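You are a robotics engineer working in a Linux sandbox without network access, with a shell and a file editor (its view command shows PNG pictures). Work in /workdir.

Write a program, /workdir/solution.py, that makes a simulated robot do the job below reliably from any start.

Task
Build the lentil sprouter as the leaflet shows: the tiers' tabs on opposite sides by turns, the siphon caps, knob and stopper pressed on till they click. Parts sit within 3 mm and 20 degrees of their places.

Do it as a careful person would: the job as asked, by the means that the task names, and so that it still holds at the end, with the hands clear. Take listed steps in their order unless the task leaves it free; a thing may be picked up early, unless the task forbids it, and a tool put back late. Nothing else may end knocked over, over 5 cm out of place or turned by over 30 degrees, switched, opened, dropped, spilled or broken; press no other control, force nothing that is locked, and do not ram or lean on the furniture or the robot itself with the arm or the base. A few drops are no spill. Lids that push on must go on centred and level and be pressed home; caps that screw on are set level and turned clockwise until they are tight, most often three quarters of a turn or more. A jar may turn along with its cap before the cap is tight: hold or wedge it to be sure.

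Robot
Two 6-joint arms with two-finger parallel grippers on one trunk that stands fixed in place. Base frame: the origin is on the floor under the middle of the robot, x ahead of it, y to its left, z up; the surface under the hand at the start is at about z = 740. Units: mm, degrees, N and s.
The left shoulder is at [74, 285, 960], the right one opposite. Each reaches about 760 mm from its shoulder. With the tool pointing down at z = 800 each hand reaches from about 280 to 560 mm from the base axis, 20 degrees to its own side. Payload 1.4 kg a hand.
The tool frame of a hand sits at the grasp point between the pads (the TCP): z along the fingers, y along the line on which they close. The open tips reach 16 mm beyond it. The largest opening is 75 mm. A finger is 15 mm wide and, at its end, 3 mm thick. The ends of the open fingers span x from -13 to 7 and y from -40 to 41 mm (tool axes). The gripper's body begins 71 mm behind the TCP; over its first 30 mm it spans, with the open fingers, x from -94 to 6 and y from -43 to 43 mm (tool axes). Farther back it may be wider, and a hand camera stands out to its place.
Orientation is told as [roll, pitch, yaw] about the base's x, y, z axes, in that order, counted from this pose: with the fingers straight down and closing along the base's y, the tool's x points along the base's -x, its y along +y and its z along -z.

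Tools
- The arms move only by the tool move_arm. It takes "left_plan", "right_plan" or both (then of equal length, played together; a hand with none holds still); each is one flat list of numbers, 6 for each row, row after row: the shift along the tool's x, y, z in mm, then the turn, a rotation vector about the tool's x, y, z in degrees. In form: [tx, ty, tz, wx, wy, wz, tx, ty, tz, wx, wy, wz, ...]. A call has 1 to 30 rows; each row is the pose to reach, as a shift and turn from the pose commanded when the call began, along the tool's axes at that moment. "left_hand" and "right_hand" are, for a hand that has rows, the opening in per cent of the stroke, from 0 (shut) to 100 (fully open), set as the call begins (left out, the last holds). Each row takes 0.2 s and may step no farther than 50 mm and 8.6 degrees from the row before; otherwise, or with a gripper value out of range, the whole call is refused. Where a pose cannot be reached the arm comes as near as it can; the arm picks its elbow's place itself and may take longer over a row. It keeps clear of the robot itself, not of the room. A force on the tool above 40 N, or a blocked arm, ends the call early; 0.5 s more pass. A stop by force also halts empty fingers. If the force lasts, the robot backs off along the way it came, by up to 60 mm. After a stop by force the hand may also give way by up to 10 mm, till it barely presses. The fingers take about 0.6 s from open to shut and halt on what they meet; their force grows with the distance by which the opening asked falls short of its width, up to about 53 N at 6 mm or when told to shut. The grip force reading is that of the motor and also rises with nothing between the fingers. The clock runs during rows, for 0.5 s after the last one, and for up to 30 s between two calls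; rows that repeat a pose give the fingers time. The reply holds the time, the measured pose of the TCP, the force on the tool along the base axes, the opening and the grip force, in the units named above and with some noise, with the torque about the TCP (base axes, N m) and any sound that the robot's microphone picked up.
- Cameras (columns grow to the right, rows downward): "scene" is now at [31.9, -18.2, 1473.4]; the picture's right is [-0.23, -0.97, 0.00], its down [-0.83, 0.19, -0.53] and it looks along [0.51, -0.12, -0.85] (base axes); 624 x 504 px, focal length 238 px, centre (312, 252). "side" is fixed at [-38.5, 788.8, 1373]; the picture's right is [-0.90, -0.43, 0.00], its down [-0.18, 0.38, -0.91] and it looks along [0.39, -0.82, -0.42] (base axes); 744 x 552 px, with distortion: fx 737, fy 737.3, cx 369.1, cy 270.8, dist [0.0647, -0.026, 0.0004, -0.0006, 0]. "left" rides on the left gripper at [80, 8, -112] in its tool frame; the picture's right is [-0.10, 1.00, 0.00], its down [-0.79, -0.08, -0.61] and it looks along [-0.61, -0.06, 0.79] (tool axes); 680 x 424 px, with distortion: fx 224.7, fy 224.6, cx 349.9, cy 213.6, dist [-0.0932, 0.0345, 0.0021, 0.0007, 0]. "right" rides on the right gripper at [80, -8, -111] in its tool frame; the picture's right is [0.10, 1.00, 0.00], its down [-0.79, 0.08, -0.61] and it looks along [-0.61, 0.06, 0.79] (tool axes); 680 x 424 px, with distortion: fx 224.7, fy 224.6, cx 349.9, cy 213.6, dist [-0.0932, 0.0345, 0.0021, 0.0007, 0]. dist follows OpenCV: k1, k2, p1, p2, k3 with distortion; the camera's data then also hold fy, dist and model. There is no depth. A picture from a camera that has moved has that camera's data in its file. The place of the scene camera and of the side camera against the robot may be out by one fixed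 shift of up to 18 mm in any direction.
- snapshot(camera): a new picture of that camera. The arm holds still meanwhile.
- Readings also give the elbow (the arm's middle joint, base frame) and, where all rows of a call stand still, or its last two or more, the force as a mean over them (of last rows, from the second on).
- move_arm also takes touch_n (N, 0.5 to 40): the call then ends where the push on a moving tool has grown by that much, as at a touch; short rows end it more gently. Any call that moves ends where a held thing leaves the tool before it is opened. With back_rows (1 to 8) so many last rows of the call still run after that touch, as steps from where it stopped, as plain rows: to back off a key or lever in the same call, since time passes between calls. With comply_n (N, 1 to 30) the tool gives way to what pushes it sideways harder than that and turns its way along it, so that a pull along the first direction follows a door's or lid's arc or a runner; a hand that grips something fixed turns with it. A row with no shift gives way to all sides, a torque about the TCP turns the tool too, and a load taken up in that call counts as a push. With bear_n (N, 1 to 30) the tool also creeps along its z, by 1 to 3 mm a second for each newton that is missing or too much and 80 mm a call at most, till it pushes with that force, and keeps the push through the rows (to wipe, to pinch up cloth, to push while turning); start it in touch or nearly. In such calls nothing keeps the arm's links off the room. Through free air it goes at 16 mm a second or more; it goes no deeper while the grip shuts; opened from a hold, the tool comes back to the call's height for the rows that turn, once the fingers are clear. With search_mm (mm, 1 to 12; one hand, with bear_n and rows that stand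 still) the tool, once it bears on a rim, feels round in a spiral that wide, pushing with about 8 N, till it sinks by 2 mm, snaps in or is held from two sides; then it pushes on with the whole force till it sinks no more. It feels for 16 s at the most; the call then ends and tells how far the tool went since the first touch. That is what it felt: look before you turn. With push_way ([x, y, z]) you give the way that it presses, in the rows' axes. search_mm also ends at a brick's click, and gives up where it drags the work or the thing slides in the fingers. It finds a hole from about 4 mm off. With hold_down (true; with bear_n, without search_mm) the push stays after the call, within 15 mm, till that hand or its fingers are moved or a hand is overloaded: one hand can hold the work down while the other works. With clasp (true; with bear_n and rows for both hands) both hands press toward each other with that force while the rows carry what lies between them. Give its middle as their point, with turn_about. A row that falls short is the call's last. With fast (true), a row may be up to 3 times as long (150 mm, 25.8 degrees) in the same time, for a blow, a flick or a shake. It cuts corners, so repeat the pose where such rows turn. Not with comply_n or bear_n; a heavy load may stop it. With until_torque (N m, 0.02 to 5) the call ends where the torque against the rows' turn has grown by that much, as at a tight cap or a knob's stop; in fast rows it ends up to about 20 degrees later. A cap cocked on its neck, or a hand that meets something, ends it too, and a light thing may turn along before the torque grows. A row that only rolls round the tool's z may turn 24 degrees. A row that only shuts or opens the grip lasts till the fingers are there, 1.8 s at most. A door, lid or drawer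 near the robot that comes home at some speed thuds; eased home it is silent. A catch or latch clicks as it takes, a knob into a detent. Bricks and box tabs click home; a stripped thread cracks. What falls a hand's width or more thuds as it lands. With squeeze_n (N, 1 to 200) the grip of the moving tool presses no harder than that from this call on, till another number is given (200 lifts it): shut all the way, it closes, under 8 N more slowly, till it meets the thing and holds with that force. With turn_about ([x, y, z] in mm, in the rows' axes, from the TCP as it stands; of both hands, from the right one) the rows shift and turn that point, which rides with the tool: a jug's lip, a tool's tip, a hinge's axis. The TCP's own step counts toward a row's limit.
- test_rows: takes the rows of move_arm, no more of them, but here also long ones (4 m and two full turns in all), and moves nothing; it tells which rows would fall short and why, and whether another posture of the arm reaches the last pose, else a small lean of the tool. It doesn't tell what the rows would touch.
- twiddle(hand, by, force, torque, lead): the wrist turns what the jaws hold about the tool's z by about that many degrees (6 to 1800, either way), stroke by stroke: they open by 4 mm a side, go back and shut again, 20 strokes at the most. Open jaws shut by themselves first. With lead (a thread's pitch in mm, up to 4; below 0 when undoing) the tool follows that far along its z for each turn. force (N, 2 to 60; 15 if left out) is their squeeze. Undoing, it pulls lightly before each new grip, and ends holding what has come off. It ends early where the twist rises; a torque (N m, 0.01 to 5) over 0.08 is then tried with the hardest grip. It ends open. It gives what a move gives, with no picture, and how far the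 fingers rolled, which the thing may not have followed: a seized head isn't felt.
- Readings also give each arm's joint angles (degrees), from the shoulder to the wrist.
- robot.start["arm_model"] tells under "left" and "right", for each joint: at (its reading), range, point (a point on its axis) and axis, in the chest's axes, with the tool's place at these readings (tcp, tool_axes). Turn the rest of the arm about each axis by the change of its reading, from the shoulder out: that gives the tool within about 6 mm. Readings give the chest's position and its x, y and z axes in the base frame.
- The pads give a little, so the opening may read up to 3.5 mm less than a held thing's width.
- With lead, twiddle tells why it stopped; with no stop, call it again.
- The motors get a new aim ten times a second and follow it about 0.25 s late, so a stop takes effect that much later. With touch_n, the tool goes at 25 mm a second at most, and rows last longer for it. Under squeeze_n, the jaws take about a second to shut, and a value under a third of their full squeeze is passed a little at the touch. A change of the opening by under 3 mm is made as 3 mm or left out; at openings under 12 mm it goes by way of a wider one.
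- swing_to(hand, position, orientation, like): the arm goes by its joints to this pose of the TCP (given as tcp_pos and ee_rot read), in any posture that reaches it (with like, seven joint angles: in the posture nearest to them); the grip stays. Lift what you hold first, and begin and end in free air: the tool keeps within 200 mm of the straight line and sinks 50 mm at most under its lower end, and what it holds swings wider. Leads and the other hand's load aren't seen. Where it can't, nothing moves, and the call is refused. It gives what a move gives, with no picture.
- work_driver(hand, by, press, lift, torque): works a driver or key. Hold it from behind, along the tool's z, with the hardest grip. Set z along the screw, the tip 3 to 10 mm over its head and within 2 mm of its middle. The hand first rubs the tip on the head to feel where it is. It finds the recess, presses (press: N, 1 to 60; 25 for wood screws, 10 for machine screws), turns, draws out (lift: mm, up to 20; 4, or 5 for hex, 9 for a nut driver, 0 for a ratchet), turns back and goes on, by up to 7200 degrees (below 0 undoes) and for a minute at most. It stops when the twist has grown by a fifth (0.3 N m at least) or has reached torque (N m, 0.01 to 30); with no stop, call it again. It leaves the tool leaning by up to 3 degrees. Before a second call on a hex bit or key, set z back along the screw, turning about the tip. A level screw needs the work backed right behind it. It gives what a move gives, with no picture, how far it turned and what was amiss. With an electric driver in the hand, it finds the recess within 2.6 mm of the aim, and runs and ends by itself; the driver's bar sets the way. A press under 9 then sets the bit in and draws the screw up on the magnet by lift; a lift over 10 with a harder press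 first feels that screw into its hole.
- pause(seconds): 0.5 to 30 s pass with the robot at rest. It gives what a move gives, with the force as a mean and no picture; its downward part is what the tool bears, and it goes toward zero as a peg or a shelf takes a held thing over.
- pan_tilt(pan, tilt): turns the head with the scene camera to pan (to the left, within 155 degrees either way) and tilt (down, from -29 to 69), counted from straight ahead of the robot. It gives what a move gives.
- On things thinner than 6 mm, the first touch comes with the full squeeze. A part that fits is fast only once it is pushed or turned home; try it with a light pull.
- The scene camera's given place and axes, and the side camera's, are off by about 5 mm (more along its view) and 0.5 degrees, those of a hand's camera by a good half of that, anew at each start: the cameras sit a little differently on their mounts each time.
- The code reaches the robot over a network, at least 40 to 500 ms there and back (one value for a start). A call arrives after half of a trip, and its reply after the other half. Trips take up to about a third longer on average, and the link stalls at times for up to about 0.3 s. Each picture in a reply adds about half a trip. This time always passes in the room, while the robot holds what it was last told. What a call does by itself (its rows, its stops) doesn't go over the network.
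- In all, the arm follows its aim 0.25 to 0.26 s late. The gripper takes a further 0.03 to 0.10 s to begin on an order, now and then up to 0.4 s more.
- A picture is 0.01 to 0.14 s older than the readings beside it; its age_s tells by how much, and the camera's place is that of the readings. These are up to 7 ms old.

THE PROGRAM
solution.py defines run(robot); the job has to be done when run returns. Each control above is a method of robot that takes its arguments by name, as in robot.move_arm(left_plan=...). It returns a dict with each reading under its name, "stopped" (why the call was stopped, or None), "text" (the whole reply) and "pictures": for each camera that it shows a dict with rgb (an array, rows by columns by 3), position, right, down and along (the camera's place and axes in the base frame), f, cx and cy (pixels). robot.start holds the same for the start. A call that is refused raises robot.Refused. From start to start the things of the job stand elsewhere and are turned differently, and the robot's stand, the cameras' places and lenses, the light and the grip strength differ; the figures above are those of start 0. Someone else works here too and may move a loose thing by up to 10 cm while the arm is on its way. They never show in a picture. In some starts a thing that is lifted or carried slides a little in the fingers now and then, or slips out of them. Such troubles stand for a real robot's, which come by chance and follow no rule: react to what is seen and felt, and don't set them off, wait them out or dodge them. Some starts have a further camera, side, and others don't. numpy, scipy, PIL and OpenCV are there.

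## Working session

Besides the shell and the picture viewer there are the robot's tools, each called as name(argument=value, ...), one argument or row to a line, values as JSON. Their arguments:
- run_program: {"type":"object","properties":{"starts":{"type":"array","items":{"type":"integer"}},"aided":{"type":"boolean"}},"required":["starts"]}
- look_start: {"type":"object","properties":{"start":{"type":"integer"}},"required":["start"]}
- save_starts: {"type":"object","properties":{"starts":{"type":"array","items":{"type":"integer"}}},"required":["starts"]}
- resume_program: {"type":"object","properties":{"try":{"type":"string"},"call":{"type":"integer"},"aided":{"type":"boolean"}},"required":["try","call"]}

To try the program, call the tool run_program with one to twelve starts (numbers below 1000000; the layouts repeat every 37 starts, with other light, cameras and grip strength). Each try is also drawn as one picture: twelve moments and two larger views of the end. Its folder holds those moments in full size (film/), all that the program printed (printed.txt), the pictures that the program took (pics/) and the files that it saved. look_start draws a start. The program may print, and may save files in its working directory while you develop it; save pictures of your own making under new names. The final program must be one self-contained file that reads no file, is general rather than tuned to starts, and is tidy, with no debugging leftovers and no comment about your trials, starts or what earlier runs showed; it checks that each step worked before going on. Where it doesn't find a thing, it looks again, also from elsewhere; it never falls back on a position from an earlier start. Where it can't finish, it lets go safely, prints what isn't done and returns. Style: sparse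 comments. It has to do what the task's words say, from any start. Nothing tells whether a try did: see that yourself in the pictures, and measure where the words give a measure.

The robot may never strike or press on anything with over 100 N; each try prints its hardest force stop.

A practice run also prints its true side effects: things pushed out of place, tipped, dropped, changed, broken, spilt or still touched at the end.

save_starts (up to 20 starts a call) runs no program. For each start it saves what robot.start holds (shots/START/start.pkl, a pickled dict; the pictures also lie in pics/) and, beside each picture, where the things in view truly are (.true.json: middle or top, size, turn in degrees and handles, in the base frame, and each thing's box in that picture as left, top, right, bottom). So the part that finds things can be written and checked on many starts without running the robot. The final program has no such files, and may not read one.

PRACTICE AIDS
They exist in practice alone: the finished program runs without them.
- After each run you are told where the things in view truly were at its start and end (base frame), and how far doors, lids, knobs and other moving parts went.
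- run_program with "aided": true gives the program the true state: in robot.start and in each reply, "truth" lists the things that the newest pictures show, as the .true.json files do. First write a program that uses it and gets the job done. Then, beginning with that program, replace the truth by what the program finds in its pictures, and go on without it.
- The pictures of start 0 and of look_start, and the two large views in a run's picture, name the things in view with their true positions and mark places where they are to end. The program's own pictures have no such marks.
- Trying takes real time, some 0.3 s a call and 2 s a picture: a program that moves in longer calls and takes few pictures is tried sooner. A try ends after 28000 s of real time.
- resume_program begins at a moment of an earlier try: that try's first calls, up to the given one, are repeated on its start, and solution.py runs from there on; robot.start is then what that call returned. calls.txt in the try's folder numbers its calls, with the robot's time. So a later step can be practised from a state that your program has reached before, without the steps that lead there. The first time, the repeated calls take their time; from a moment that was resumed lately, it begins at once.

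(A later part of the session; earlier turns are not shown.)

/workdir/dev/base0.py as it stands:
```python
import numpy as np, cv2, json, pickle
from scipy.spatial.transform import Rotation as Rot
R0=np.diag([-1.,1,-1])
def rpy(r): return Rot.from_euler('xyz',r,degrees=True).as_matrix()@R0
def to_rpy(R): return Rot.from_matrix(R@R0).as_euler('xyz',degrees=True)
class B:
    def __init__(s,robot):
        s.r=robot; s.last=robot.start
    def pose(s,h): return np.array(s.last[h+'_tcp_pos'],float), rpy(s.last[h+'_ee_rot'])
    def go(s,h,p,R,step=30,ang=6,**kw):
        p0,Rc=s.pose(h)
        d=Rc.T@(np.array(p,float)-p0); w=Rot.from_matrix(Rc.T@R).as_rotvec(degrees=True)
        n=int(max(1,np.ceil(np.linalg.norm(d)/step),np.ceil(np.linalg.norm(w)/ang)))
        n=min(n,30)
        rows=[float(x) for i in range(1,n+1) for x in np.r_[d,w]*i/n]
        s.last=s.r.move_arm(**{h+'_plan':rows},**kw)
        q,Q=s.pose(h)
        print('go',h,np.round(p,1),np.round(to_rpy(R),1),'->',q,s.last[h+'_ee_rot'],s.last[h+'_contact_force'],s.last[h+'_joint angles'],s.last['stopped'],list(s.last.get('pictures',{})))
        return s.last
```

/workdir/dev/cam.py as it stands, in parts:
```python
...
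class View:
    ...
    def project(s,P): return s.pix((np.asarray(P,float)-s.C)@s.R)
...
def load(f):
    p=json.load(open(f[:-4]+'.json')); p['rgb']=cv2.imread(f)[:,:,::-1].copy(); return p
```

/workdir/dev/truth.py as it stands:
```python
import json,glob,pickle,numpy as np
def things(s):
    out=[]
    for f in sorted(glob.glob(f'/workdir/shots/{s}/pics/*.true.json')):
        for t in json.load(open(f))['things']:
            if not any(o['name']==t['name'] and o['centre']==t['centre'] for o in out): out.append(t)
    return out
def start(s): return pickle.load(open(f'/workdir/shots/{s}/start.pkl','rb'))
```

```bash
cd /workdir/dev; cat > fit0.py <<'E'
from cam import *
from scipy.ndimage import map_coordinates
from scipy.optimize import least_squares
np.set_printoptions(precision=2,suppress=True,linewidth=200)
PROTO={'table':[(0,0)],'bowl':[(0.21,0.0),(0.25,-0.06)],'lid':[(0.19,0.12)],'green':[(-0.42,-0.68),(-0.3,-0.5),(-0.5,-0.9)],'yellow':[(0.38,-1.3),(0.36,-0.9),(0.42,-1.7)],
'orange':[(0.8,-1.0),(0.65,-0.65),(0.95,-1.3)],'cap':[(0.8,0),(1.4,0)],'knob':[(0.42,-0.35),(0.5,-0.5)],'stopper':[(-0.4,0.55),(-0.1,0.35),(-0.7,0.7)]}
def chroma(rgb):
    L=np.log(np.maximum(rgb,0)+4); return np.stack([L[...,0]-L[...,1],L[...,2]-L[...,1]],-1)
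def prep(v):
    im=cv2.GaussianBlur(v.img,(0,0),1.2); ch=chroma(im)
    m=(ch[...,0]<-0.03)&(ch[...,0]>-0.35)&(ch[...,1]>-0.45)&(ch[...,1]<0.0)&(im[...,1]>50)
    v.tab=np.median(ch[m],0); v.lum=np.median(im[m][:,1]); return v
def member(v,rgb,name):
    c=chroma(rgb)-v.tab
    d={k:np.min([np.linalg.norm(c-np.array(q),axis=-1) for q in p],0) for k,p in PROTO.items()}
    same=['bowl','lid'] if name in('bowl','lid') else [name]
    own=np.min([d[k] for k in same],0); oth=np.min([d[k] for k in d if k not in same],0)
    m=oth/(own+oth+1e-6)
    m=np.clip((m-0.3)/0.4,0,1)
    if name in('bowl','lid'): m*=np.clip((rgb[...,1]/v.lum-0.4)/0.15,0,1)
    return m
ANG=np.linspace(0,2*np.pi,96,endpoint=False)
def circle(r,z,c=(0,0),a=ANG): return np.stack([c[0]+r*np.cos(a),c[1]+r*np.sin(a),np.full_like(a,z)],-1)
def outline(v,R,t,circles,step=2.0):
    P=np.vstack([circle(*c) for c in circles]); lab=np.repeat(np.arange(len(circles)),len(ANG))
    q=(P@R.T+t-v.C)@v.R; x=q[:,:2]/np.maximum(q[:,2:],1)*v.f
    i=cv2.convexHull(x.astype(np.float32),returnPoints=False).ravel(); j=np.roll(i,-1)
    L=np.r_[0,np.cumsum(np.linalg.norm(x[j]-x[i],axis=1))]
    s=np.linspace(0,L[-1],int(np.clip(L[-1]/step,24,240)),endpoint=False); k=np.searchsorted(L,s,'right')-1
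    f=((s-L[k])/(L[k+1]-L[k]))[:,None]
    T=P[j[k]]-P[i[k]]
    return P[i[k]]+f*T, T/np.linalg.norm(T,axis=1,keepdims=True), np.where(lab[i[k]]==lab[j[k]],lab[i[k]],-1)
def edges(v,W,T,name,reach):
    uv=v.project(W); t=v.project(W+0.05*T)-uv; t/=np.linalg.norm(t,axis=1,keepdims=True)+1e-12
    n=np.stack([t[:,1],-t[:,0]],1)
    s=np.arange(-reach-3,reach+3.01,0.5)
    g=uv[:,None,None]+s[None,:,None,None]*n[:,None,None]+np.array([-1,0,1.])[None,None,:,None]*t[:,None,None]
    g=g.astype(np.float32)
    prof=cv2.remap(v.img,g[...,0].reshape(len(uv),-1),g[...,1].reshape(len(uv),-1),cv2.INTER_LINEAR).reshape(len(uv),len(s),3,3).mean(2)
    m=member(v,prof,name); cs=np.cumsum(np.pad(m,((0,0),(1,0))),1)
    idx=np.arange(6,len(s)-6)
    step=((cs[:,idx]-cs[:,idx-5])-(cs[:,idx+6]-cs[:,idx+1]))/5
    k=np.argmax(step-0.15*np.abs(s[idx])/reach,1); st=step[np.arange(len(uv)),k]; k=idx[k]
    r=np.arange(len(uv))[:,None]; off=s[k]
    for _ in range(2):
        k=np.clip(np.round((off-s[0])*2).astype(int),5,len(s)-6)
        w=prof[r,k[:,None]+np.arange(-5,6)]
        fg=w[:,:2].mean(1); bg=w[:,-2:].mean(1); d=fg-bg
        d=d-0.6*d.mean(1,keepdims=True)
        al=np.clip(((w-bg[:,None])*d[:,None]).sum(-1)/np.maximum(((fg-bg)*d).sum(-1,keepdims=True),1),-0.1,1.1)
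        off=s[k]+0.5*(al[:,2:-2].sum(1)-3.5)
    H,Wd=v.img.shape[:2]
    ok=(st>0.5)&(uv[:,0]>3)&(uv[:,0]<Wd-4)&(uv[:,1]>3)&(uv[:,1]<H-4)&(bg.max(1)>0.3*v.lum)
    return uv+off[:,None]*n,n,ok
def fit(v,name,circles,t,R=np.eye(3),reaches=(20,12,6,3,2.5,2.5),tilt=6.):
    t=np.array(t,float); t0=t.copy(); R0=R.copy()
    for reach in reaches:
        P,T,lab=outline(v,R,t,circles)
        e,n,ok=edges(v,P@R.T+t,T@R.T,name,reach)
        P,e,n,lab=P[ok],e[ok],n[ok],lab[ok]
        def res(x):
            Rn=Rot.from_rotvec([x[3],x[4],0],degrees=True).as_matrix()@R
            return np.r_[((v.project(P@Rn.T+t+x[:3])-e)*n).sum(1),(t+x[:3]-t0)/30,np.degrees((Rn-R0)[:2,2])/tilt]
        sol=least_squares(res,np.zeros(5),loss='cauchy',f_scale=max(0.4,reach/5)); x=sol.x
        R=Rot.from_rotvec([x[3],x[4],0],degrees=True).as_matrix()@R; t=t+x[:3]
    return R,t,dict(e=e,lab=lab,r=sol.fun[:len(e)],frac=ok.mean())
def draw(v,curves,pts=None,box=None,sc=4,gain=1.3):
    im=np.clip(v.img[:,:,::-1]*gain,0,255).astype('uint8'); im=cv2.resize(im,None,fx=sc,fy=sc,interpolation=cv2.INTER_CUBIC)
    for c in curves:
        for p in (v.project(c)+0.5)*sc: cv2.circle(im,(int(p[0]),int(p[1])),1,(255,255,0),-1)
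    if pts is not None:
        for p in (pts+0.5)*sc: cv2.circle(im,(int(p[0]),int(p[1])),1,(255,0,255),-1)
    if box: im=im[box[1]*sc:box[3]*sc,box[0]*sc:box[2]*sc]
    return im[::-1,::-1].copy()
E
cat > g1.py <<'E'
from fit0 import *
D='../runs/005_start3/pics/'
ims=[]
for k in ['007','011','014','018','022','025','028']:
    v=prep(View(load(D+k+'_right.png')))
    for zb in (4,6,8):
        R,t,i=fit(v,'yellow',[(55,42),(55,zb)],[360.4,31.5,740])
        print(k,zb,t,np.degrees(R[:2,2]),round(i['frac'],2),np.median(np.abs(i['r'])).round(3),[np.median(i['r'][i['lab']==l]).round(2) if (i['lab']==l).any() else None for l in (0,1,-1)])
        if zb==6: 
            pc=28*np.array([np.cos(np.radians(49)),np.sin(np.radians(49))])
            ims.append(draw(v,[c@R.T+t for c in [circle(55,42),circle(52.5,42),circle(55,6),circle(52.5,9),circle(5,27,pc,ANG[::6]),circle(5,9,pc,ANG[::6])]],i['e'],(270,30,460,230),3))
cv2.imwrite('a.png',np.vstack([np.hstack(ims[:3]),np.hstack(ims[4:7])]))
E
python3 g1.py
```

```text
007 4 [361.73  46.1  739.7 ] [0.63 0.25] 0.69 0.335 [np.float64(-0.03), np.float64(0.26), np.float64(0.14)]
007 6 [361.73  46.17 739.68] [0.58 0.06] 0.7 0.354 [np.float64(-0.0), np.float64(0.21), np.float64(0.11)]
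007 8 [361.74  46.09 739.73] [0.6  0.45] 0.7 0.413 [np.float64(-0.01), np.float64(0.23), np.float64(0.15)]
011 4 [364.79  43.73 739.23] [-0.83 -3.43] 0.83 0.378 [np.float64(-0.03), np.float64(0.22), np.float64(0.28)]
011 6 [364.66  43.19 739.35] [-0.25 -1.76] 0.83 0.485 [np.float64(-0.06), np.float64(0.98), np.float64(0.11)]
011 8 [363.7   43.13 739.8 ] [ 1.   -1.79] 0.82 0.41 [np.float64(0.0), np.float64(2.16), np.float64(-0.58)]
014 4 [356.28  56.58 732.94] [-10.59  -3.95] 0.77 0.282 [np.float64(-0.01), np.float64(0.04), np.float64(-0.07)]
014 6 [356.29  56.33 733.16] [-10.05  -3.72] 0.78 0.291 [np.float64(-0.01), np.float64(0.02), np.float64(-0.16)]
014 8 [356.4   56.12 733.44] [-9.93 -3.66] 0.77 0.285 [np.float64(-0.04), np.float64(-0.01), np.float64(0.38)]
018 4 [365.06  40.7  740.04] [-0.01 -1.9 ] 0.8 0.422 [np.float64(-0.05), np.float64(0.41), np.float64(-0.62)]
018 6 [365.04  40.71 740.06] [ 0.03 -1.93] 0.8 0.418 [np.float64(-0.06), np.float64(0.39), np.float64(-0.61)]
018 8 [364.88  40.68 740.2 ] [ 0.43 -1.76] 0.79 0.358 [np.float64(-0.06), np.float64(0.43), np.float64(-0.49)]
022 4 [363.99  49.28 745.88] [-1.99 -0.59] 0.55 0.236 [np.float64(-0.07), np.float64(0.06), np.float64(0.2)]
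022 6 [364.19  49.38 745.71] [-2.2  -0.67] 0.55 0.246 [np.float64(-0.06), None, np.float64(0.05)]
022 8 [364.15  49.35 745.73] [-2.11 -0.61] 0.56 0.28 [np.float64(-0.05), np.float64(2.37), np.float64(0.16)]
025 4 [370.69  53.06 749.03] [ 2.08 -0.03] 0.64 0.377 [np.float64(-0.02), np.float64(0.71), np.float64(-0.18)]
025 6 [370.56  52.83 748.98] [ 1.9  -0.16] 0.65 0.355 [np.float64(0.06), np.float64(0.18), np.float64(-0.12)]
025 8 [367.96  50.78 749.83] [0.55 0.24] 0.67 0.5 [np.float64(-0.01), np.float64(1.02), np.float64(-0.55)]
028 4 [362.17  46.42 740.74] [0.59 0.08] 0.83 0.321 [np.float64(0.01), np.float64(0.17), np.float64(-0.08)]
028 6 [362.19  46.3  740.8 ] [0.49 0.28] 0.83 0.335 [np.float64(-0.01), np.float64(0.14), np.float64(0.21)]
028 8 [362.07  46.18 740.93] [0.65 0.44] 0.83 0.318 [np.float64(0.01), np.float64(0.11), np.float64(0.23)]
```

View /workdir/dev/a.png

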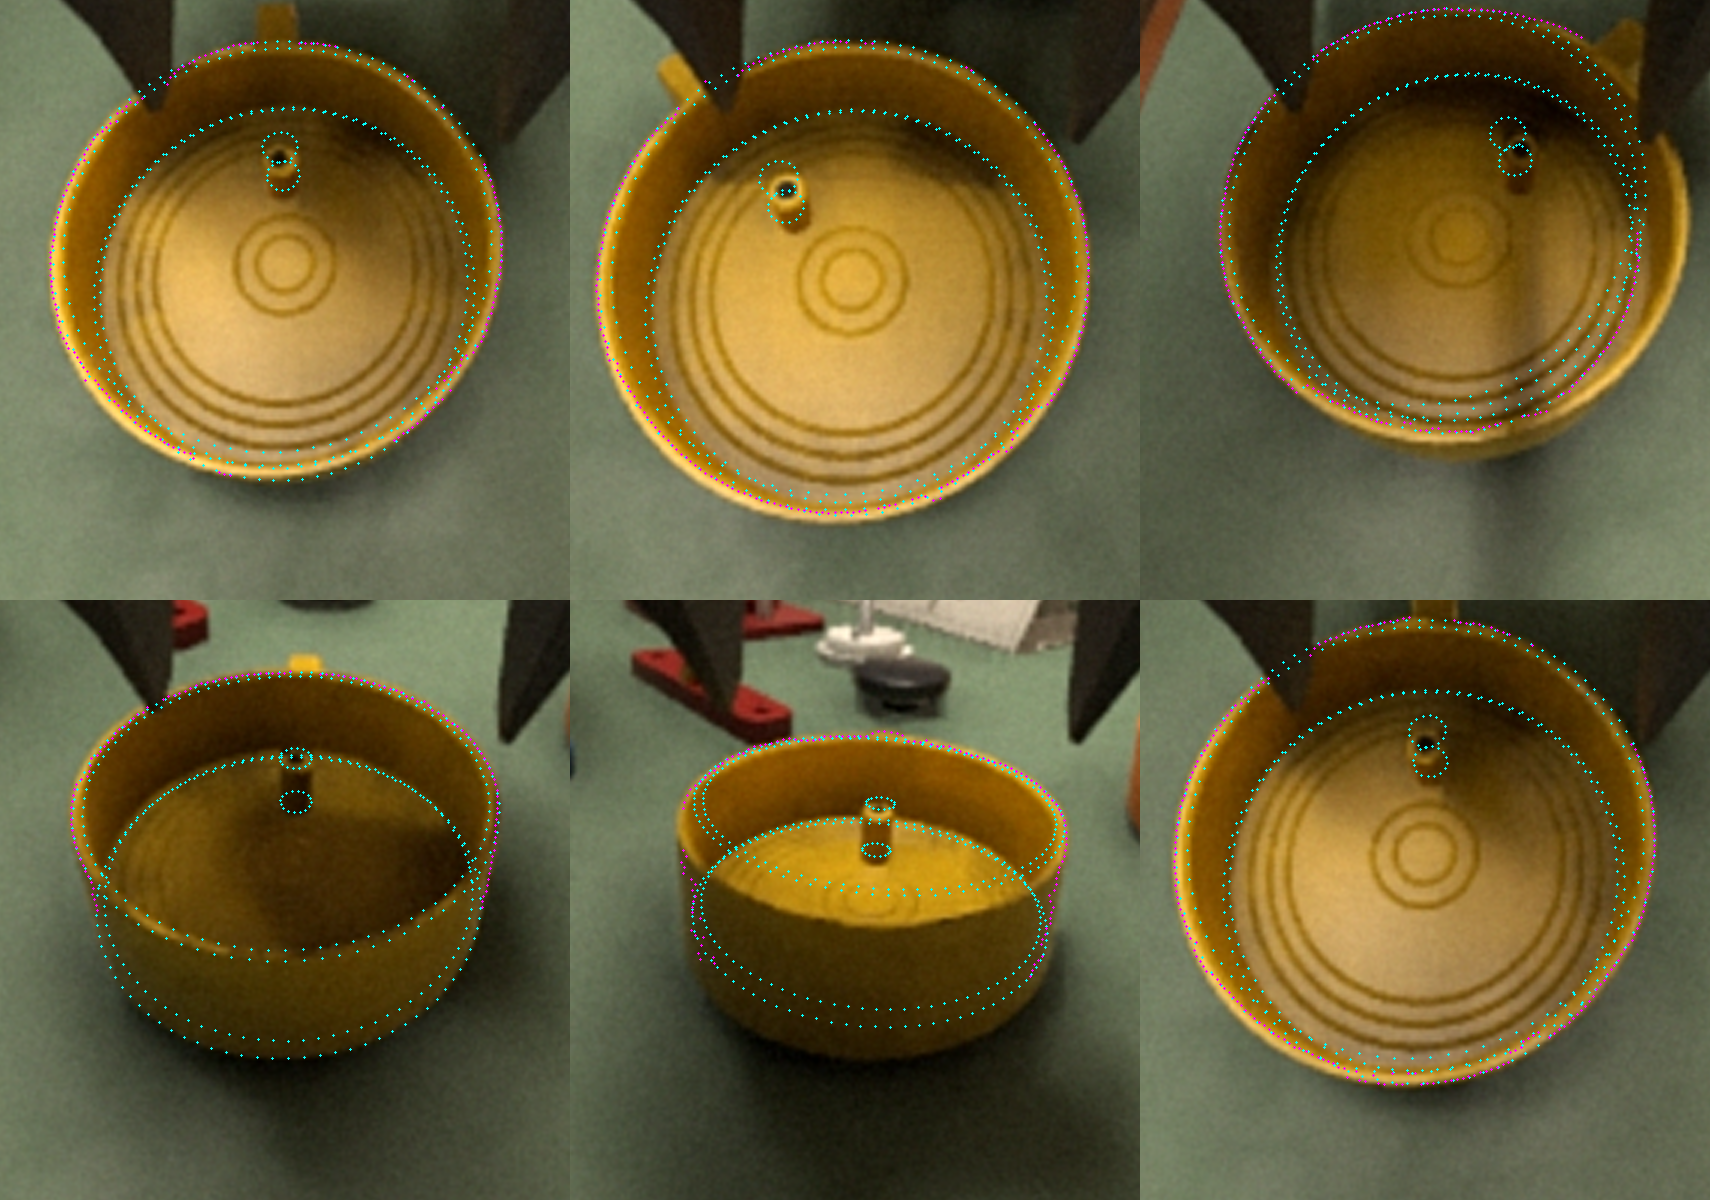

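```bash
cd /workdir; cat dev/base0.py > solution.py; cat >> solution.py <<'E'
def run(robot):
    b=B(robot); log=[]; rng=np.random.default_rng(1)
    import time
    for h,o,sg in (('right','left',-1),('left','right',1)):
        b.go(o,[250,-sg*330,1000],rpy([0,0,0]))
        n=30 if h=='right' else 12
        for i in range(n):
            for _ in range(100):
                r=rng.uniform(250,450); a=rng.uniform(0,55) if h=='right' else rng.uniform(-65,-25)
                p=np.array([60+r*np.cos(np.radians(a)),sg*300+r*np.sin(np.radians(a)),rng.uniform(870,950)])
                yaw=(a if h=='right' else a)+rng.uniform(-60,60); pitch=rng.uniform(-35,5); roll=rng.uniform(-15,15)
                R=rpy([roll,pitch,yaw]); p0,Rc=b.pose(h)
                d=Rc.T@(p-p0); w=Rot.from_matrix(Rc.T@R).as_rotvec(degrees=True)
                t=robot.test_rows(**{h+'_plan':[float(x) for x in np.r_[d,w]]})
                if 'fall short' not in t['text']: break
            b.go(h,p,R)
            r=robot.snapshot(camera=h); log.append((h,b.last,r))
            if i%3==0:
                b.go(h,p+rng.normal(0,6,3),R)
                r=robot.snapshot(camera=h); log.append((h,b.last,r))
    pickle.dump((robot.start,log),open('log.pkl','wb'))
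E
```

```text
(no output)
```

run_program(
  starts=[3,10,5],
)

```text
start 3: the program ran to its end; ended at 122 s after 157 calls; force stops 0; side effects: none; picture: runs/006_start3/film.png
truly, at the start (base frame, mm): sprouter catch bowl middle [508.0, -189.0, 765.0], turned -89.0 degrees; green sprouting tier middle [540.0, -360.0, 761.0], turned -9.0 degrees; yellow sprouting tier middle [367.0, 39.0, 761.0], turned 49.0 degrees; orange sprouting tier middle [533.0, -13.0, 761.0], turned 29.0 degrees; sprouter lid middle [366.0, -381.0, 752.0], turned -69.0 degrees; siphon cap middle [368.0, -132.0, 749.0], turned -97.0 degrees; siphon cap middle [341.0, -223.0, 749.0], turned -52.0 degrees; siphon cap middle [436.0, -291.0, 751.0], turned -102.0 degrees; wooden lid knob middle [287.0, -79.0, 754.0], turned 59.0 degrees; filler stopper middle [285.0, -168.0, 752.0], turned 62.0 degrees; vent cap middle [307.0, 188.0, 748.0], turned -89.0 degrees; stuffer crosshead middle [402.0, 250.0, 751.0], turned -85.0 degrees; hand wheel middle [497.0, 186.0, 752.0], turned -89.0 degrees; wing nut middle [310.0, 328.0, 750.0], turned -59.0 degrees; stuffer piston middle [541.0, 282.0, 822.0], turned -149.0 degrees; wing nut middle [309.0, 413.0, 750.0], turned -119.0 degrees
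truly, at the end (base frame, mm): sprouter catch bowl middle [508.0, -189.0, 765.0], turned -89.0 degrees; green sprouting tier middle [540.0, -360.0, 761.0], turned -9.0 degrees; yellow sprouting tier middle [367.0, 39.0, 761.0], turned 49.0 degrees; orange sprouting tier middle [533.0, -13.0, 761.0], turned 29.0 degrees; sprouter lid middle [366.0, -381.0, 752.0], turned -69.0 degrees; siphon cap middle [368.0, -132.0, 749.0], turned -97.0 degrees; siphon cap middle [341.0, -223.0, 749.0], turned -52.0 degrees; siphon cap middle [436.0, -291.0, 751.0], turned -102.0 degrees; wooden lid knob middle [287.0, -79.0, 754.0], turned 59.0 degrees; filler stopper middle [285.0, -168.0, 752.0], turned 62.0 degrees; vent cap middle [307.0, 188.0, 748.0], turned -89.0 degrees; hand wheel middle [497.0, 186.0, 752.0], turned -89.0 degrees
2.7 948.4] [-10.4, -14.5, -100.2] [-1.1, 0.9, -0.3] [55.5, 25.0, 0.0, 80.4, 71.6, 72.4, -45.5] None []
go left [253.9 -12.9 945.3] [ -10.7  -14.6 -100.1] -> [252.8 -12.7 945.6] [-11.0, -14.7, -99.8] [-0.5, 0.1, -1.6] [55.0, 25.6, 0.0, 80.3, 71.5, 71.9, -45.9] None []
go left [197.3  80.2 885.3] [ 13.7 -17.  -53.6] -> [198.6  79.6 885.1] [13.6, -16.9, -54.3] [2.1, -0.4, 0.8] [66.5, -1.8, 0.0, 128.8, 39.3, 106.9, 12.3] None []
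go left [429.1  59.  923.7] [-14.3   2.6   8.3] -> [429.6  61.  925.3] [-14.4, 2.0, 8.5] [-2.4, 1.5, -1.3] [24.8, 41.3, 0.0, 62.5, 69.8, 76.9, 34.3] None []
go left [233.7  88.6 877.5] [ -7.1 -24.6 -38.6] -> [233.5  89.6 878.3] [-7.5, -24.1, -38.3] [0.8, -0.5, -0.1] [46.8, -8.1, 0.0, 137.1, 26.1, 86.0, 7.8] None []
go left [234.9  79.  888.4] [ -7.1 -24.6 -38.6] -> [235.4  78.2 888. ] [-7.2, -25.1, -38.8] [-0.1, 1.7, 0.0] [48.5, -7.7, 0.0, 134.6, 27.2, 87.0, 8.8] None []
go left [348.   51.9 872.7] [-10.3  -7.6 -49.2] -> [345.   52.3 872.8] [-10.0, -7.3, -48.8] [-2.0, 1.1, -0.1] [37.4, 31.1, 0.0, 89.1, 54.7, 78.8, -11.6] None []
go left [202.3   5.5 876.5] [ -1.1 -18.4 -98.2] -> [203.4   6.  875.1] [-1.7, -18.3, -98.1] [0.5, -1.1, -0.5] [62.2, 11.3, 0.0, 115.9, 38.8, 78.0, -34.7] None []
go left [320.9 -37.9 871.7] [-12.2 -32.5 -13.2] -> [321.2 -38.3 873.4] [-12.3, -33.0, -13.7] [-0.8, -0.7, 0.2] [53.1, 17.7, 0.0, 113.5, 15.1, 99.9, 32.7] None []
go left [314.7 -37.7 863.6] [-12.2 -32.5 -13.2] -> [314.9 -37.3 865.1] [-12.2, -32.3, -13.1] [0.4, 0.4, 0.3] [53.7, 18.0, 0.0, 114.9, 14.2, 100.4, 34.0] None []
go left [239.4  89.7 897.1] [-12.5 -18.2  -4.6] -> [241.8  87.1 894.6] [-12.6, -19.1, -4.6] [0.6, -1.0, 0.0] [45.4, -8.1, 0.0, 132.9, 32.6, 92.5, 38.2] None []
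go left [393.   19.5 879.3] [-12.2 -16.4 -86.5] -> [390.4  23.4 879.8] [-12.6, -16.1, -85.7] [-1.9, 1.4, -0.1] [36.5, 44.2, 0.0, 65.7, 69.3, 69.7, -50.8] None []
go left [346.8  56.4 872.6] [12.5 -3.5 -3.5] -> [347.3  55.2 872.5] [11.9, -3.5, -4.1] [-0.7, 1.4, -0.2] [41.4, 38.7, 0.0, 77.6, 68.3, 101.5, 38.2] None []
go left [349.8  50.9 875.2] [12.5 -3.5 -3.5] -> [349.9  49.9 874. ] [12.4, -3.2, -3.3] [-1.2, 0.9, 0.2] [41.7, 40.6, 0.0, 74.2, 70.6, 101.6, 39.3] None []
go left [178.1  74.3 947.2] [ -4.5   2.9 -44.9] -> [180.   73.2 945.2] [-3.8, 2.9, -44.4] [0.8, -0.9, 0.3] [57.1, 8.1, 0.0, 104.5, 69.3, 85.6, 12.7] None []
go left [245.9 -55.4 883.3] [  1.7 -13.  -89.1] -> [241.7 -53.6 886.3] [1.5, -12.9, -89.2] [-0.5, 0.9, 0.0] [63.7, 27.3, 0.0, 91.2, 49.2, 85.9, -24.8] None []

start 10: the program ran to its end; ended at 159 s after 157 calls; force stops 0; side effects: none; picture: runs/006_start10/film.png
truly, at the start (base frame, mm): sprouter catch bowl middle [508.0, -189.0, 765.0], turned -89.0 degrees; green sprouting tier middle [540.0, -360.0, 761.0], turned -9.0 degrees; yellow sprouting tier middle [373.0, 36.0, 761.0], turned 41.0 degrees; orange sprouting tier middle [535.0, -17.0, 761.0], turned 11.0 degrees; sprouter lid middle [328.0, -393.0, 752.0], turned -152.0 degrees; siphon cap middle [348.0, -115.0, 749.0], turned -3.0 degrees; siphon cap middle [360.0, -194.0, 751.0], turned -66.0 degrees; siphon cap middle [429.0, -278.0, 749.0], turned -156.0 degrees; wooden lid knob middle [292.0, -126.0, 754.0], turned 167.0 degrees; filler stopper middle [282.0, -216.0, 752.0], turned -148.0 degrees; vent cap middle [307.0, 188.0, 748.0], turned -89.0 degrees; stuffer crosshead middle [401.0, 250.0, 751.0], turned -85.0 degrees; hand wheel middle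 [497.0, 186.0, 752.0], turned -89.0 degrees; wing nut middle [310.0, 328.0, 750.0], turned -59.0 degrees; stuffer piston middle [541.0, 282.0, 822.0], turned -149.0 degrees
truly, at the end (base frame, mm): sprouter catch bowl middle [508.0, -189.0, 765.0], turned -89.0 degrees; green sprouting tier middle [540.0, -360.0, 761.0], turned -9.0 degrees; yellow sprouting tier middle [373.0, 36.0, 761.0], turned 41.0 degrees; orange sprouting tier middle [535.0, -17.0, 761.0], turned 11.0 degrees; sprouter lid middle [328.0, -393.0, 752.0], turned -152.0 degrees; siphon cap middle [348.0, -115.0, 749.0], turned -3.0 degrees; siphon cap middle [360.0, -194.0, 751.0], turned -66.0 degrees; siphon cap middle [429.0, -278.0, 749.0], turned -156.0 degrees; wooden lid knob middle [292.0, -126.0, 754.0], turned 167.0 degrees; filler stopper middle [282.0, -216.0, 752.0], turned -148.0 degrees; vent cap middle [307.0, 188.0, 748.0], turned -89.0 degrees; hand wheel middle [497.0, 186.0, 752.0], turned -89.0 degrees; stuffer piston middle [541.0, 282.0, 822.0], turned -149.0 degrees
12.1 948.2] [-10.7, -14.8, -100.1] [-1.6, 1.2, -0.3] [55.3, 25.0, 0.0, 80.6, 71.6, 72.0, -45.8] None []
go left [253.9 -12.9 945.3] [ -10.7  -14.6 -100.1] -> [253.9 -12.9 945.6] [-10.8, -14.8, -100.1] [-2.4, 0.0, -1.1] [54.9, 25.7, 0.0, 80.1, 71.5, 72.0, -46.2] None []
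go left [197.3  80.2 885.3] [ 13.7 -17.  -53.6] -> [196.   80.9 884.3] [13.8, -16.3, -54.0] [0.9, -0.6, 0.4] [67.0, -1.5, 0.0, 128.6, 40.1, 107.1, 13.0] None []
go left [429.1  59.  923.7] [-14.3   2.6   8.3] -> [430.3  61.1 925.9] [-14.7, 1.8, 8.1] [-2.3, 1.5, -0.5] [24.7, 41.1, 0.0, 62.6, 69.6, 76.7, 33.8] None []
go left [233.7  88.6 877.5] [ -7.1 -24.6 -38.6] -> [231.4  86.8 878. ] [-7.8, -23.9, -37.3] [0.6, -1.7, 0.7] [47.5, -7.9, 0.0, 136.9, 26.1, 86.4, 9.3] None []
go left [234.9  79.  888.4] [ -7.1 -24.6 -38.6] -> [235.1  77.6 889.2] [-7.3, -25.0, -39.1] [-0.5, 0.5, -0.1] [48.6, -7.6, 0.0, 134.1, 27.7, 86.8, 8.6] None []
go left [348.   51.9 872.7] [-10.3  -7.6 -49.2] -> [349.2  52.4 874.5] [-9.6, -7.7, -49.1] [-2.8, 0.8, -0.9] [37.2, 31.3, 0.0, 88.3, 54.9, 79.1, -12.1] None []
go left [202.3   5.5 876.5] [ -1.1 -18.4 -98.2] -> [201.1   6.2 875.9] [-1.7, -18.0, -98.0] [1.0, -1.1, 0.0] [62.7, 11.2, 0.0, 115.7, 39.2, 78.3, -34.2] None []
go left [320.9 -37.9 871.7] [-12.2 -32.5 -13.2] -> [319.9 -37.5 872. ] [-12.3, -32.6, -14.1] [-0.8, -0.1, 0.2] [52.9, 17.7, 0.0, 113.7, 15.1, 99.4, 32.4] None []
go left [314.7 -37.7 863.6] [-12.2 -32.5 -13.2] -> [316.7 -38.6 865.5] [-12.5, -32.6, -12.6] [0.1, -0.3, 0.5] [53.6, 18.1, 0.0, 114.8, 13.8, 100.4, 34.2] None []
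go left [239.4  89.7 897.1] [-12.5 -18.2  -4.6] -> [239.8  88.  895.8] [-12.5, -18.6, -4.5] [0.7, -1.8, 0.5] [45.5, -8.3, 0.0, 132.7, 33.4, 92.4, 38.5] None []
go left [393.   19.5 879.3] [-12.2 -16.4 -86.5] -> [392.4  21.4 879.1] [-12.1, -16.5, -86.3] [-2.0, 2.0, 0.5] [36.6, 44.4, 0.0, 65.6, 68.8, 69.7, -51.3] None []
go left [346.8  56.4 872.6] [12.5 -3.5 -3.5] -> [346.4  55.9 872.7] [12.3, -3.1, -3.9] [1.3, 0.0, -0.6] [41.4, 39.0, 0.0, 77.1, 69.0, 101.6, 38.4] None []
go left [349.8  50.9 875.2] [12.5 -3.5 -3.5] -> [349.4  49.9 875.5] [12.3, -3.6, -3.6] [-1.0, 1.4, 0.1] [41.9, 40.0, 0.0, 74.7, 70.2, 101.9, 39.2] None []
go left [178.1  74.3 947.2] [ -4.5   2.9 -44.9] -> [178.4  72.7 946.5] [-4.2, 2.9, -44.2] [0.7, -1.0, -0.6] [57.2, 7.9, 0.0, 104.4, 69.5, 85.3, 13.0] None []
go left [245.9 -55.4 883.3] [  1.7 -13.  -89.1] -> [245.2 -54.  884.7] [1.8, -12.7, -89.0] [0.1, -0.9, 0.1] [63.4, 27.9, 0.0, 90.7, 49.2, 86.2, -25.0] None []

start 5: the program ran to its end; ended at 152 s after 157 calls; force stops 0; side effects: none; picture: runs/006_start5/film.png
truly, at the start (base frame, mm): sprouter catch bowl middle [508.0, -189.0, 765.0], turned -89.0 degrees; green sprouting tier middle [540.0, -360.0, 761.0], turned -9.0 degrees; yellow sprouting tier middle [322.0, 30.0, 761.0], turned -65.0 degrees; orange sprouting tier middle [535.0, -17.0, 761.0], turned 11.0 degrees; sprouter lid middle [366.0, -381.0, 752.0], turned -69.0 degrees; siphon cap middle [387.0, -86.0, 749.0], turned 9.0 degrees; siphon cap middle [322.0, -203.0, 749.0], turned 152.0 degrees; siphon cap middle [361.0, -145.0, 751.0], turned -108.0 degrees; wooden lid knob middle [297.0, -242.0, 754.0], turned -26.0 degrees; filler stopper middle [282.0, -133.0, 752.0], turned -68.0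 degrees; vent cap middle [307.0, 188.0, 748.0], turned -89.0 degrees; stuffer crosshead middle [402.0, 250.0, 751.0], turned -85.0 degrees; hand wheel middle [497.0, 186.0, 752.0], turned -89.0 degrees; wing nut middle [310.0, 328.0, 750.0], turned -59.0 degrees; stuffer piston middle [541.0, 282.0, 822.0], turned -149.0 degrees
truly, at the end (base frame, mm): sprouter catch bowl middle [508.0, -189.0, 765.0], turned -89.0 degrees; green sprouting tier middle [540.0, -360.0, 761.0], turned -9.0 degrees; yellow sprouting tier middle [322.0, 30.0, 761.0], turned -65.0 degrees; orange sprouting tier middle [535.0, -17.0, 761.0], turned 11.0 degrees; sprouter lid middle [366.0, -381.0, 752.0], turned -69.0 degrees; siphon cap middle [387.0, -86.0, 749.0], turned 9.0 degrees; siphon cap middle [322.0, -203.0, 749.0], turned 152.0 degrees; siphon cap middle [361.0, -145.0, 751.0], turned -108.0 degrees; wooden lid knob middle [297.0, -242.0, 754.0], turned -26.0 degrees; filler stopper middle [282.0, -133.0, 752.0], turned -68.0 degrees; stuffer crosshead middle [402.0, 250.0, 751.0], turned -85.0 degrees; hand wheel middle [497.0, 186.0, 752.0], turned -89.0 degrees
947.] [-10.2, -14.6, -99.8] [-0.7, 0.9, 0.1] [55.4, 24.4, 0.0, 81.6, 70.8, 72.5, -45.2] None []
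go left [253.9 -12.9 945.3] [ -10.7  -14.6 -100.1] -> [253.4 -12.9 945.2] [-10.5, -14.5, -100.5] [-0.2, 0.4, -0.7] [55.2, 25.8, 0.0, 80.1, 71.5, 72.4, -46.3] None []
go left [197.3  80.2 885.3] [ 13.7 -17.  -53.6] -> [196.6  80.8 885.3] [13.2, -16.5, -53.8] [1.1, -0.4, -0.3] [66.5, -1.9, 0.0, 128.7, 40.0, 106.5, 12.7] None []
go left [429.1  59.  923.7] [-14.3   2.6   8.3] -> [429.8  59.8 925.9] [-14.3, 1.8, 8.1] [-1.6, 0.4, -0.8] [25.0, 41.5, 0.0, 62.0, 70.1, 77.1, 34.1] None []
go left [233.7  88.6 877.5] [ -7.1 -24.6 -38.6] -> [231.9  85.8 878. ] [-8.0, -23.7, -37.7] [1.3, -0.1, -0.3] [47.4, -7.4, 0.0, 136.5, 26.3, 86.0, 8.9] None []
go left [234.9  79.  888.4] [ -7.1 -24.6 -38.6] -> [235.7  78.4 888.2] [-7.1, -25.3, -38.7] [0.4, -0.5, -1.1] [48.6, -7.8, 0.0, 134.6, 27.2, 87.2, 8.9] None []
go left [348.   51.9 872.7] [-10.3  -7.6 -49.2] -> [347.3  53.2 873.4] [-9.7, -7.5, -49.1] [-1.7, 1.4, -0.2] [37.2, 31.1, 0.0, 88.9, 54.7, 79.0, -12.1] None []
go left [202.3   5.5 876.5] [ -1.1 -18.4 -98.2] -> [201.7   6.1 876.3] [-1.7, -18.3, -98.1] [-0.6, 0.1, -0.1] [62.5, 11.1, 0.0, 115.8, 39.0, 78.0, -34.5] None []
go left [320.9 -37.9 871.7] [-12.2 -32.5 -13.2] -> [320.3 -38.1 873.3] [-12.5, -32.7, -13.8] [-0.5, 0.9, 0.7] [52.9, 17.6, 0.0, 113.6, 15.2, 99.4, 32.6] None []
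go left [314.7 -37.7 863.6] [-12.2 -32.5 -13.2] -> [316.  -37.7 864.8] [-12.5, -32.5, -13.2] [0.5, 0.8, -0.1] [53.5, 18.1, 0.0, 115.1, 13.6, 100.0, 33.6] None []
go left [239.4  89.7 897.1] [-12.5 -18.2  -4.6] -> [238.6  87.2 895.8] [-12.3, -19.1, -4.1] [-1.1, -0.1, -0.1] [46.2, -8.5, 0.0, 132.9, 33.2, 93.3, 39.4] None []
go left [393.   19.5 879.3] [-12.2 -16.4 -86.5] -> [392.3  20.6 878.8] [-12.6, -16.1, -86.0] [-1.6, 1.1, -0.2] [36.7, 45.1, 0.0, 64.5, 69.8, 69.7, -51.0] None []
go left [346.8  56.4 872.6] [12.5 -3.5 -3.5] -> [346.8  55.5 871.7] [11.8, -3.3, -4.1] [-0.6, 1.2, -0.9] [41.3, 38.6, 0.0, 77.9, 68.1, 101.3, 38.0] None []
go left [349.8  50.9 875.2] [12.5 -3.5 -3.5] -> [350.   52.  876.1] [12.3, -3.4, -3.4] [-2.1, 2.5, -0.2] [41.6, 39.9, 0.0, 74.8, 70.3, 101.8, 39.1] None []
go left [178.1  74.3 947.2] [ -4.5   2.9 -44.9] -> [179.5  72.3 945.4] [-3.6, 2.8, -44.4] [-0.2, -1.2, -0.2] [57.4, 8.2, 0.0, 104.3, 69.5, 85.9, 13.1] None []
go left [245.9 -55.4 883.3] [  1.7 -13.  -89.1] -> [242.1 -53.3 883.8] [1.4, -12.8, -88.9] [-1.2, 2.2, 0.0] [63.6, 27.6, 0.0, 91.3, 48.9, 85.9, -24.7] None []
```

```bash
cd /workdir/dev
cat > kin.py <<'E'
import numpy as np
from scipy.spatial.transform import Rotation as Rot
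J=[0,1,3,4,5,6]
def rot(a,d):
    a=np.asarray(a,float); K=np.array([[0,-a[2],a[1]],[a[2],0,-a[0]],[-a[1],a[0],0]]); t=np.radians(d)
    return np.eye(3)+np.sin(t)*K+(1-np.cos(t))*K@K
class Arm:
    def __init__(s,m):
        s.at=np.array(m['at'])[J]; s.pt=np.array(m['point'])[J]+[0,0,960]; s.ax=np.array(m['axis'])[J]; s.ax/=np.linalg.norm(s.ax,axis=1,keepdims=True)
        s.tcp=np.array(m['tcp'])+[0,0,960]; s.R=np.array(m['tool_axes']).T
    def fk(s,q):
        R=np.eye(3); t=np.zeros(3); P=[];A=[]
        for i in range(6):
            P.append(R@s.pt[i]+t); A.append(R@s.ax[i])
            r=rot(s.ax[i],q[i]-s.at[i]); t=t+R@(s.pt[i]-r@s.pt[i]); R=R@r
        return R@s.tcp+t,R@s.R,np.array(P),np.array(A)
E
cat > k1.py <<'E'
from fit0 import *
import fit0,pickle,sys
from truth import things
def hs(v,rgb):
    w=rgb*np.exp([-(v.tab[0]+0.19),0,-(v.tab[1]+0.12)])
    x=w[...,0]-0.5*(w[...,1]+w[...,2]); y=0.866*(w[...,1]-w[...,2]); mx=w.max(-1)
    return np.degrees(np.arctan2(y,x)),np.hypot(x,y)/(mx+6),mx/v.lum
def ramp(x,a,b): return np.clip((x-a)/(b-a),0,1)
def member(v,rgb,name):
    h,s,l=hs(v,rgb)
    if name=='yellow': return ramp(h,30,38)*ramp(h,75,62)*ramp(s,0.2,0.35)
    if name=='orange': return ramp(h,5,12)*ramp(h,42,34)*ramp(s,0.2,0.4)
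    if name=='green': return ramp(h,75,90)*ramp(h,160,145)*ramp(s,0.3,0.45)
    c=chroma(rgb)-v.tab
    return ramp(c[...,0],0.06,0.15)*ramp(s,0.4,0.3)*ramp(l,0.4,0.55)
fit0.member=member
SH={'yellow':[(55,42),(55,5)],'green':[(55,42),(55,5)],'orange':[(55,42),(55,5)],'bowl':[(56.5,50),(60,2)],'lid':[(55,9),(55,6)]}
def objs(s):
    o=[]
    for t in things(s):
        n=[k for k in SH if k in t['name'] and 'knob' not in t['name']]
        if n:
            c=np.array(t['centre']); c[2]=740
            if 'tier' in t['name']: c[:2]-=10*np.array([np.cos(np.radians(t['yaw'])),np.sin(np.radians(t['yaw']))])
            o.append((n[0],c))
    return o
def campose(v,O):
    R0,C0=v.R.copy(),v.C.copy()
    for reach in (25,18,10,5,3,2.5):
        PP=[];E=[];N=[];cnt=0
        for n,c in O:
            q=(c-v.C)@v.R
            if q[2]<80 or abs(q[0]/q[2])>1.6 or abs(q[1]/q[2])>1.1: continue
            P,T,lab=outline(v,np.eye(3),c,SH[n]); e,nn,ok=edges(v,P+c,T,n,reach)
            if ok.mean()>0.25: PP.append((P+c)[ok]);E.append(e[ok]);N.append(nn[ok]); cnt+=ok.mean()>0.5
        if not PP: return None
        P,e,n=np.vstack(PP),np.vstack(E),np.vstack(N); R,C=v.R.copy(),v.C.copy()
        def res(x):
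            v.R=Rot.from_rotvec(x[3:],degrees=True).as_matrix()@R; v.C=C+x[:3]
            return np.r_[((v.project(P)-e)*n).sum(1),(v.C-C0)/10,Rot.from_matrix(v.R@R0.T).as_rotvec(degrees=True)/3]
        sol=least_squares(res,np.zeros(6),loss='cauchy',f_scale=max(0.4,reach/5)); res(sol.x)
    return v.C-C0,Rot.from_matrix(v.R@R0.T).as_rotvec(degrees=True),cnt,np.median(np.abs(sol.fun)),np.linalg.inv(sol.jac.T@sol.jac),R0,C0
if __name__=='__main__':
  for s in (3,10,5):
    st,log=pickle.load(open(f'../runs/006_start{s}/log.pkl','rb')); O=objs(s); out=[]
    for h,rd,sn in log:
        v=prep(View(sn['pictures'][h])); r=campose(v,O)
        if r is None: continue
        out.append((h,{k:x for k,x in rd.items() if k!='pictures'},r))
        if s==3: print(h,np.round(rd[h+'_joint angles']),r[0],r[1],r[2],round(r[3],2),np.sqrt(np.diag(r[4]))[[0,3]])
    pickle.dump((st['arm_model'],out),open(f'k{s}.pkl','wb'))
E
python3 k1.py
```

```text
right [ 50.  13.   0. 112.  40.  73. -53.] [  1.4  -13.46  -1.67] [-1.17  2.28 -0.94] 1 0.07 [8.08 0.48]
right [ 50.  13.   0. 112.  40.  73. -53.] [  0.97 -13.75  -2.  ] [-1.06  2.36 -1.45] 1 0.11 [8.68 0.49]
right [ 42.   6.   0. 113.  59.  96.  21.] [-2.82 -3.11 -1.93] [-0.88  1.33  0.01] 4 0.3 [0.7  0.12]
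right [  7.   4.   0. 120.  32.  98.  32.] [-5.1  -3.35 -0.52] [0.71 1.33 0.72] 4 0.31 [0.58 0.07]
right [ 30.  11.   0.  99.  67.  84. -51.] [ 2.43 -8.27  1.34] [-0.09  2.29 -0.1 ] 3 0.23 [1.64 0.23]
right [ 31.  11.   0.  99.  68.  84. -51.] [ 2.93 -9.05  0.53] [ 0.07  2.3  -0.  ] 3 0.27 [1.65 0.25]
right [ 43.  11.   0. 105.  65. 103.  -5.] [-0.27 -3.32 -0.24] [-0.98  1.74 -0.31] 4 0.29 [1.06 0.14]
right [ 26.  30.   0.  90.  60.  88. -16.] [-0.77 -9.21  0.22] [0.53 1.28 0.12] 3 0.5 [0.98 0.18]
right [ 51.  14.   0. 105.  57. 100.   3.] [  4.13 -12.51   3.05] [-0.92  2.53  0.79] 3 0.38 [1.26 0.17]
right [ 52.  15.   0. 103.  58. 101.   4.] [  3.3  -12.93   2.69] [-0.83  2.26  0.55] 3 0.35 [1.18 0.16]
right [ 34.   8.   0. 119.  46.  83.  40.] [-2.6  -3.78 -1.4 ] [-0.71  1.05  0.08] 4 0.31 [0.59 0.11]
right [23. 31.  0. 84. 54. 93. 55.] [-4.5  -3.74  0.42] [-0.21  1.3   0.61] 3 0.31 [0.75 0.11]
right [ 12.  48.   0.  59.  75.  77. -20.] [ 1.16 -6.    2.39] [0.98 1.49 0.02] 3 0.43 [0.99 0.2 ]
right [ 13.  49.   0.  58.  76.  76. -20.] [ 1.35 -8.79  1.28] [ 1.18  1.39 -0.16] 3 0.43 [1.   0.17]
right [ 31.  32.   0.  90.  64.  81. -22.] [ 0.65 -7.06  0.94] [ 0.03  1.57 -0.37] 2 0.21 [1.39 0.28]
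right [ 31.  30.   0.  88.  48.  67. -37.] [ -1.69 -14.27  -5.95] [1.08 1.37 0.3 ] 2 0.27 [1.35 0.35]
right [ 43.  -9.   0. 137.  29.  89.  11.] [  2.28 -17.24   1.92] [-0.67  2.07  1.76] 3 0.35 [0.82 0.13]
right [ 42.  -9.   0. 136.  29.  89.  11.] [  2.08 -15.63   1.87] [-0.69  2.01  1.69] 4 0.35 [0.85 0.13]
right [ 19.   5.   0. 123.  36.  78. -19.] [-1.38 -8.75 -1.88] [0.76 1.36 0.61] 3 0.37 [0.86 0.14]
right [ 27.  31.   0.  74.  72.  93. -13.] [-1.8  -7.97  1.13] [0.45 1.58 0.06] 4 0.44 [1.34 0.1 ]
right [ 18.  16.   0.  94.  59. 115.  38.] [-6.79 -0.74 -2.64] [0.11 1.28 0.4 ] 4 0.25 [0.8  0.11]
right [ 18.  16.   0.  94.  59. 116.  38.] [-7.39 -0.84 -2.47] [0.1  1.33 0.48] 4 0.28 [0.86 0.12]
right [ 19.  -2.   0. 123.  43.  82. -20.] [-4.15 -5.53 -0.88] [0.37 1.29 0.08] 4 0.45 [0.93 0.11]
right [ 45.  26.   0.  91.  45. 104.  10.] [  1.35 -11.58   0.21] [-1.06  2.26  0.9 ] 3 0.32 [0.81 0.14]
right [  8.   2.   0. 122.  40.  80.  15.] [-3.22 -5.44  1.06] [0.98 1.27 0.38] 4 0.27 [0.55 0.07]
right [  8.   2.   0. 123.  40.  79.  14.] [-3.09 -5.01  1.24] [1.02 1.19 0.37] 4 0.27 [0.54 0.08]
right [ 51.   3.   0. 116.  28.  90.   0.] [  2.63 -16.36  -2.31] [-1.17  1.8   1.38] 2 0.35 [1.   0.22]
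right [  1.   2.   0. 118.  46.  69. -40.] [-6.27 -1.78  0.27] [ 1.15  0.9  -0.14] 4 0.47 [0.99 0.13]
right [  4.   6.   0. 108.  43.  82.   7.] [-3.93 -4.8   0.3 ] [0.97 1.27 0.59] 4 0.37 [0.74 0.12]
right [  3.   5.   0. 106.  45.  82.   7.] [-4.23 -3.67 -0.43] [1.   1.36 0.71] 4 0.36 [0.77 0.12]
right [ 22.  37.   0.  61.  74.  87. -14.] [-2.47 -6.78  1.52] [0.49 1.56 0.28] 3 0.43 [1.7  0.13]
right [13. 18.  0. 93. 70. 82. 28.] [-0.07 -4.67  3.44] [0.9  1.54 0.23] 4 0.28 [1.03 0.1 ]
right [ 42.  14.   0. 107.  50. 108.  22.] [-2.88 -7.08 -1.17] [-0.79  1.63  0.23] 5 0.47 [0.65 0.11]
right [ 44.  14.   0. 108.  50. 109.  23.] [-1.42 -7.8  -1.18] [-0.98  1.68  0.15] 5 0.48 [0.57 0.11]
right [ 19.  14.   0. 113.  25.  67. -46.] [-1.6  -9.86 -2.84] [0.3  1.56 0.6 ] 2 0.24 [1.05 0.13]
right [ 43.   7.   0. 122.  31.  93.   6.] [  0.38 -14.04  -0.79] [-0.5   1.85  1.14] 3 0.34 [1.04 0.15]
right [  9.   8.   0. 110.  58.  88.  10.] [-1.46 -4.1   2.42] [1.08 1.39 0.11] 4 0.27 [0.82 0.11]
right [ 11.  12.   0. 108.  57.  88.  13.] [-1.86 -5.41  2.73] [1.05 1.45 0.09] 4 0.27 [0.74 0.09]
right [ 35.  19.   0. 104.  59.  87.  43.] [-1.29 -4.28 -0.59] [-0.56  0.95 -0.01] 3 0.35 [0.87 0.13]
right [ 33.  18.   0.  98.  45. 110.  55.] [-6.18 -4.35 -4.28] [-0.94  1.36  0.72] 4 0.4 [0.66 0.1 ]
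left [ 56.  25.   0.  80.  72.  72. -46.] [ 8.1  -0.11  3.62] [ 1.16 -2.36 -1.78] 2 0.36 [1.72 0.2 ]
left [ 55.  26.   0.  80.  72.  72. -46.] [ 5.48 -2.04  2.51] [ 1.36 -2.7  -2.  ] 2 0.3 [1.38 0.15]
left [ 66.  -2.   0. 129.  39. 107.  12.] [ 0.39  3.42 -3.65] [ 1.44 -3.25 -1.2 ] 4 0.37 [1.12 0.15]
left [25. 41.  0. 62. 70. 77. 34.] [-6.15 -2.39 -4.5 ] [ 2.58 -1.9  -1.67] 5 0.32 [0.61 0.06]
left [ 47.  -8.   0. 137.  26.  86.   8.] [-0.14  4.48 -3.74] [ 1.59 -2.49 -0.8 ] 4 0.26 [1.16 0.19]
left [ 48.  -8.   0. 135.  27.  87.   9.] [-0.47  4.55 -4.26] [ 1.67 -2.77 -0.62] 4 0.29 [1.1  0.17]
left [ 37.  31.   0.  89.  55.  79. -12.] [2.49 2.56 1.64] [ 1.96 -1.72 -1.8 ] 4 0.25 [0.96 0.17]
left [ 62.  11.   0. 116.  39.  78. -35.] [6.42 1.87 2.35] [ 1.   -2.54 -1.43] 2 0.41 [0.95 0.14]
left [ 53.  18.   0. 114.  15. 100.  33.] [-4.16  1.47 -6.99] [ 2.24 -2.92 -0.57] 5 0.37 [0.49 0.06]
left [ 54.  18.   0. 115.  14. 100.  34.] [-3.4   2.22 -7.53] [ 2.22 -3.11 -0.38] 5 0.3 [0.39 0.05]
left [ 45.  -8.   0. 133.  33.  92.  38.] [ -4.93   2.56 -10.12] [ 2.22 -3.35 -1.09] 4 0.37 [0.84 0.09]
left [ 36.  44.   0.  66.  69.  70. -51.] [ 5.13 -2.88  2.98] [ 2.29 -2.23 -2.19] 4 0.35 [0.59 0.12]
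left [ 41.  39.   0.  78.  68. 102.  38.] [-1.89  2.04 -1.01] [ 1.56 -1.4  -2.02] 4 0.33 [0.7  0.08]
left [ 42.  41.   0.  74.  71. 102.  39.] [-1.77  1.96 -1.74] [ 1.39 -1.46 -1.96] 4 0.38 [0.84 0.09]
left [ 57.   8.   0. 104.  69.  86.  13.] [-1.   -3.29 -0.15] [ 1.95 -2.86 -1.63] 1 0.19 [2.52 0.25]
left [ 64.  27.   0.  91.  49.  86. -25.] [ 3.67 -0.21 -2.36] [ 1.24 -3.3  -1.13] 2 0.38 [0.63 0.11]
```

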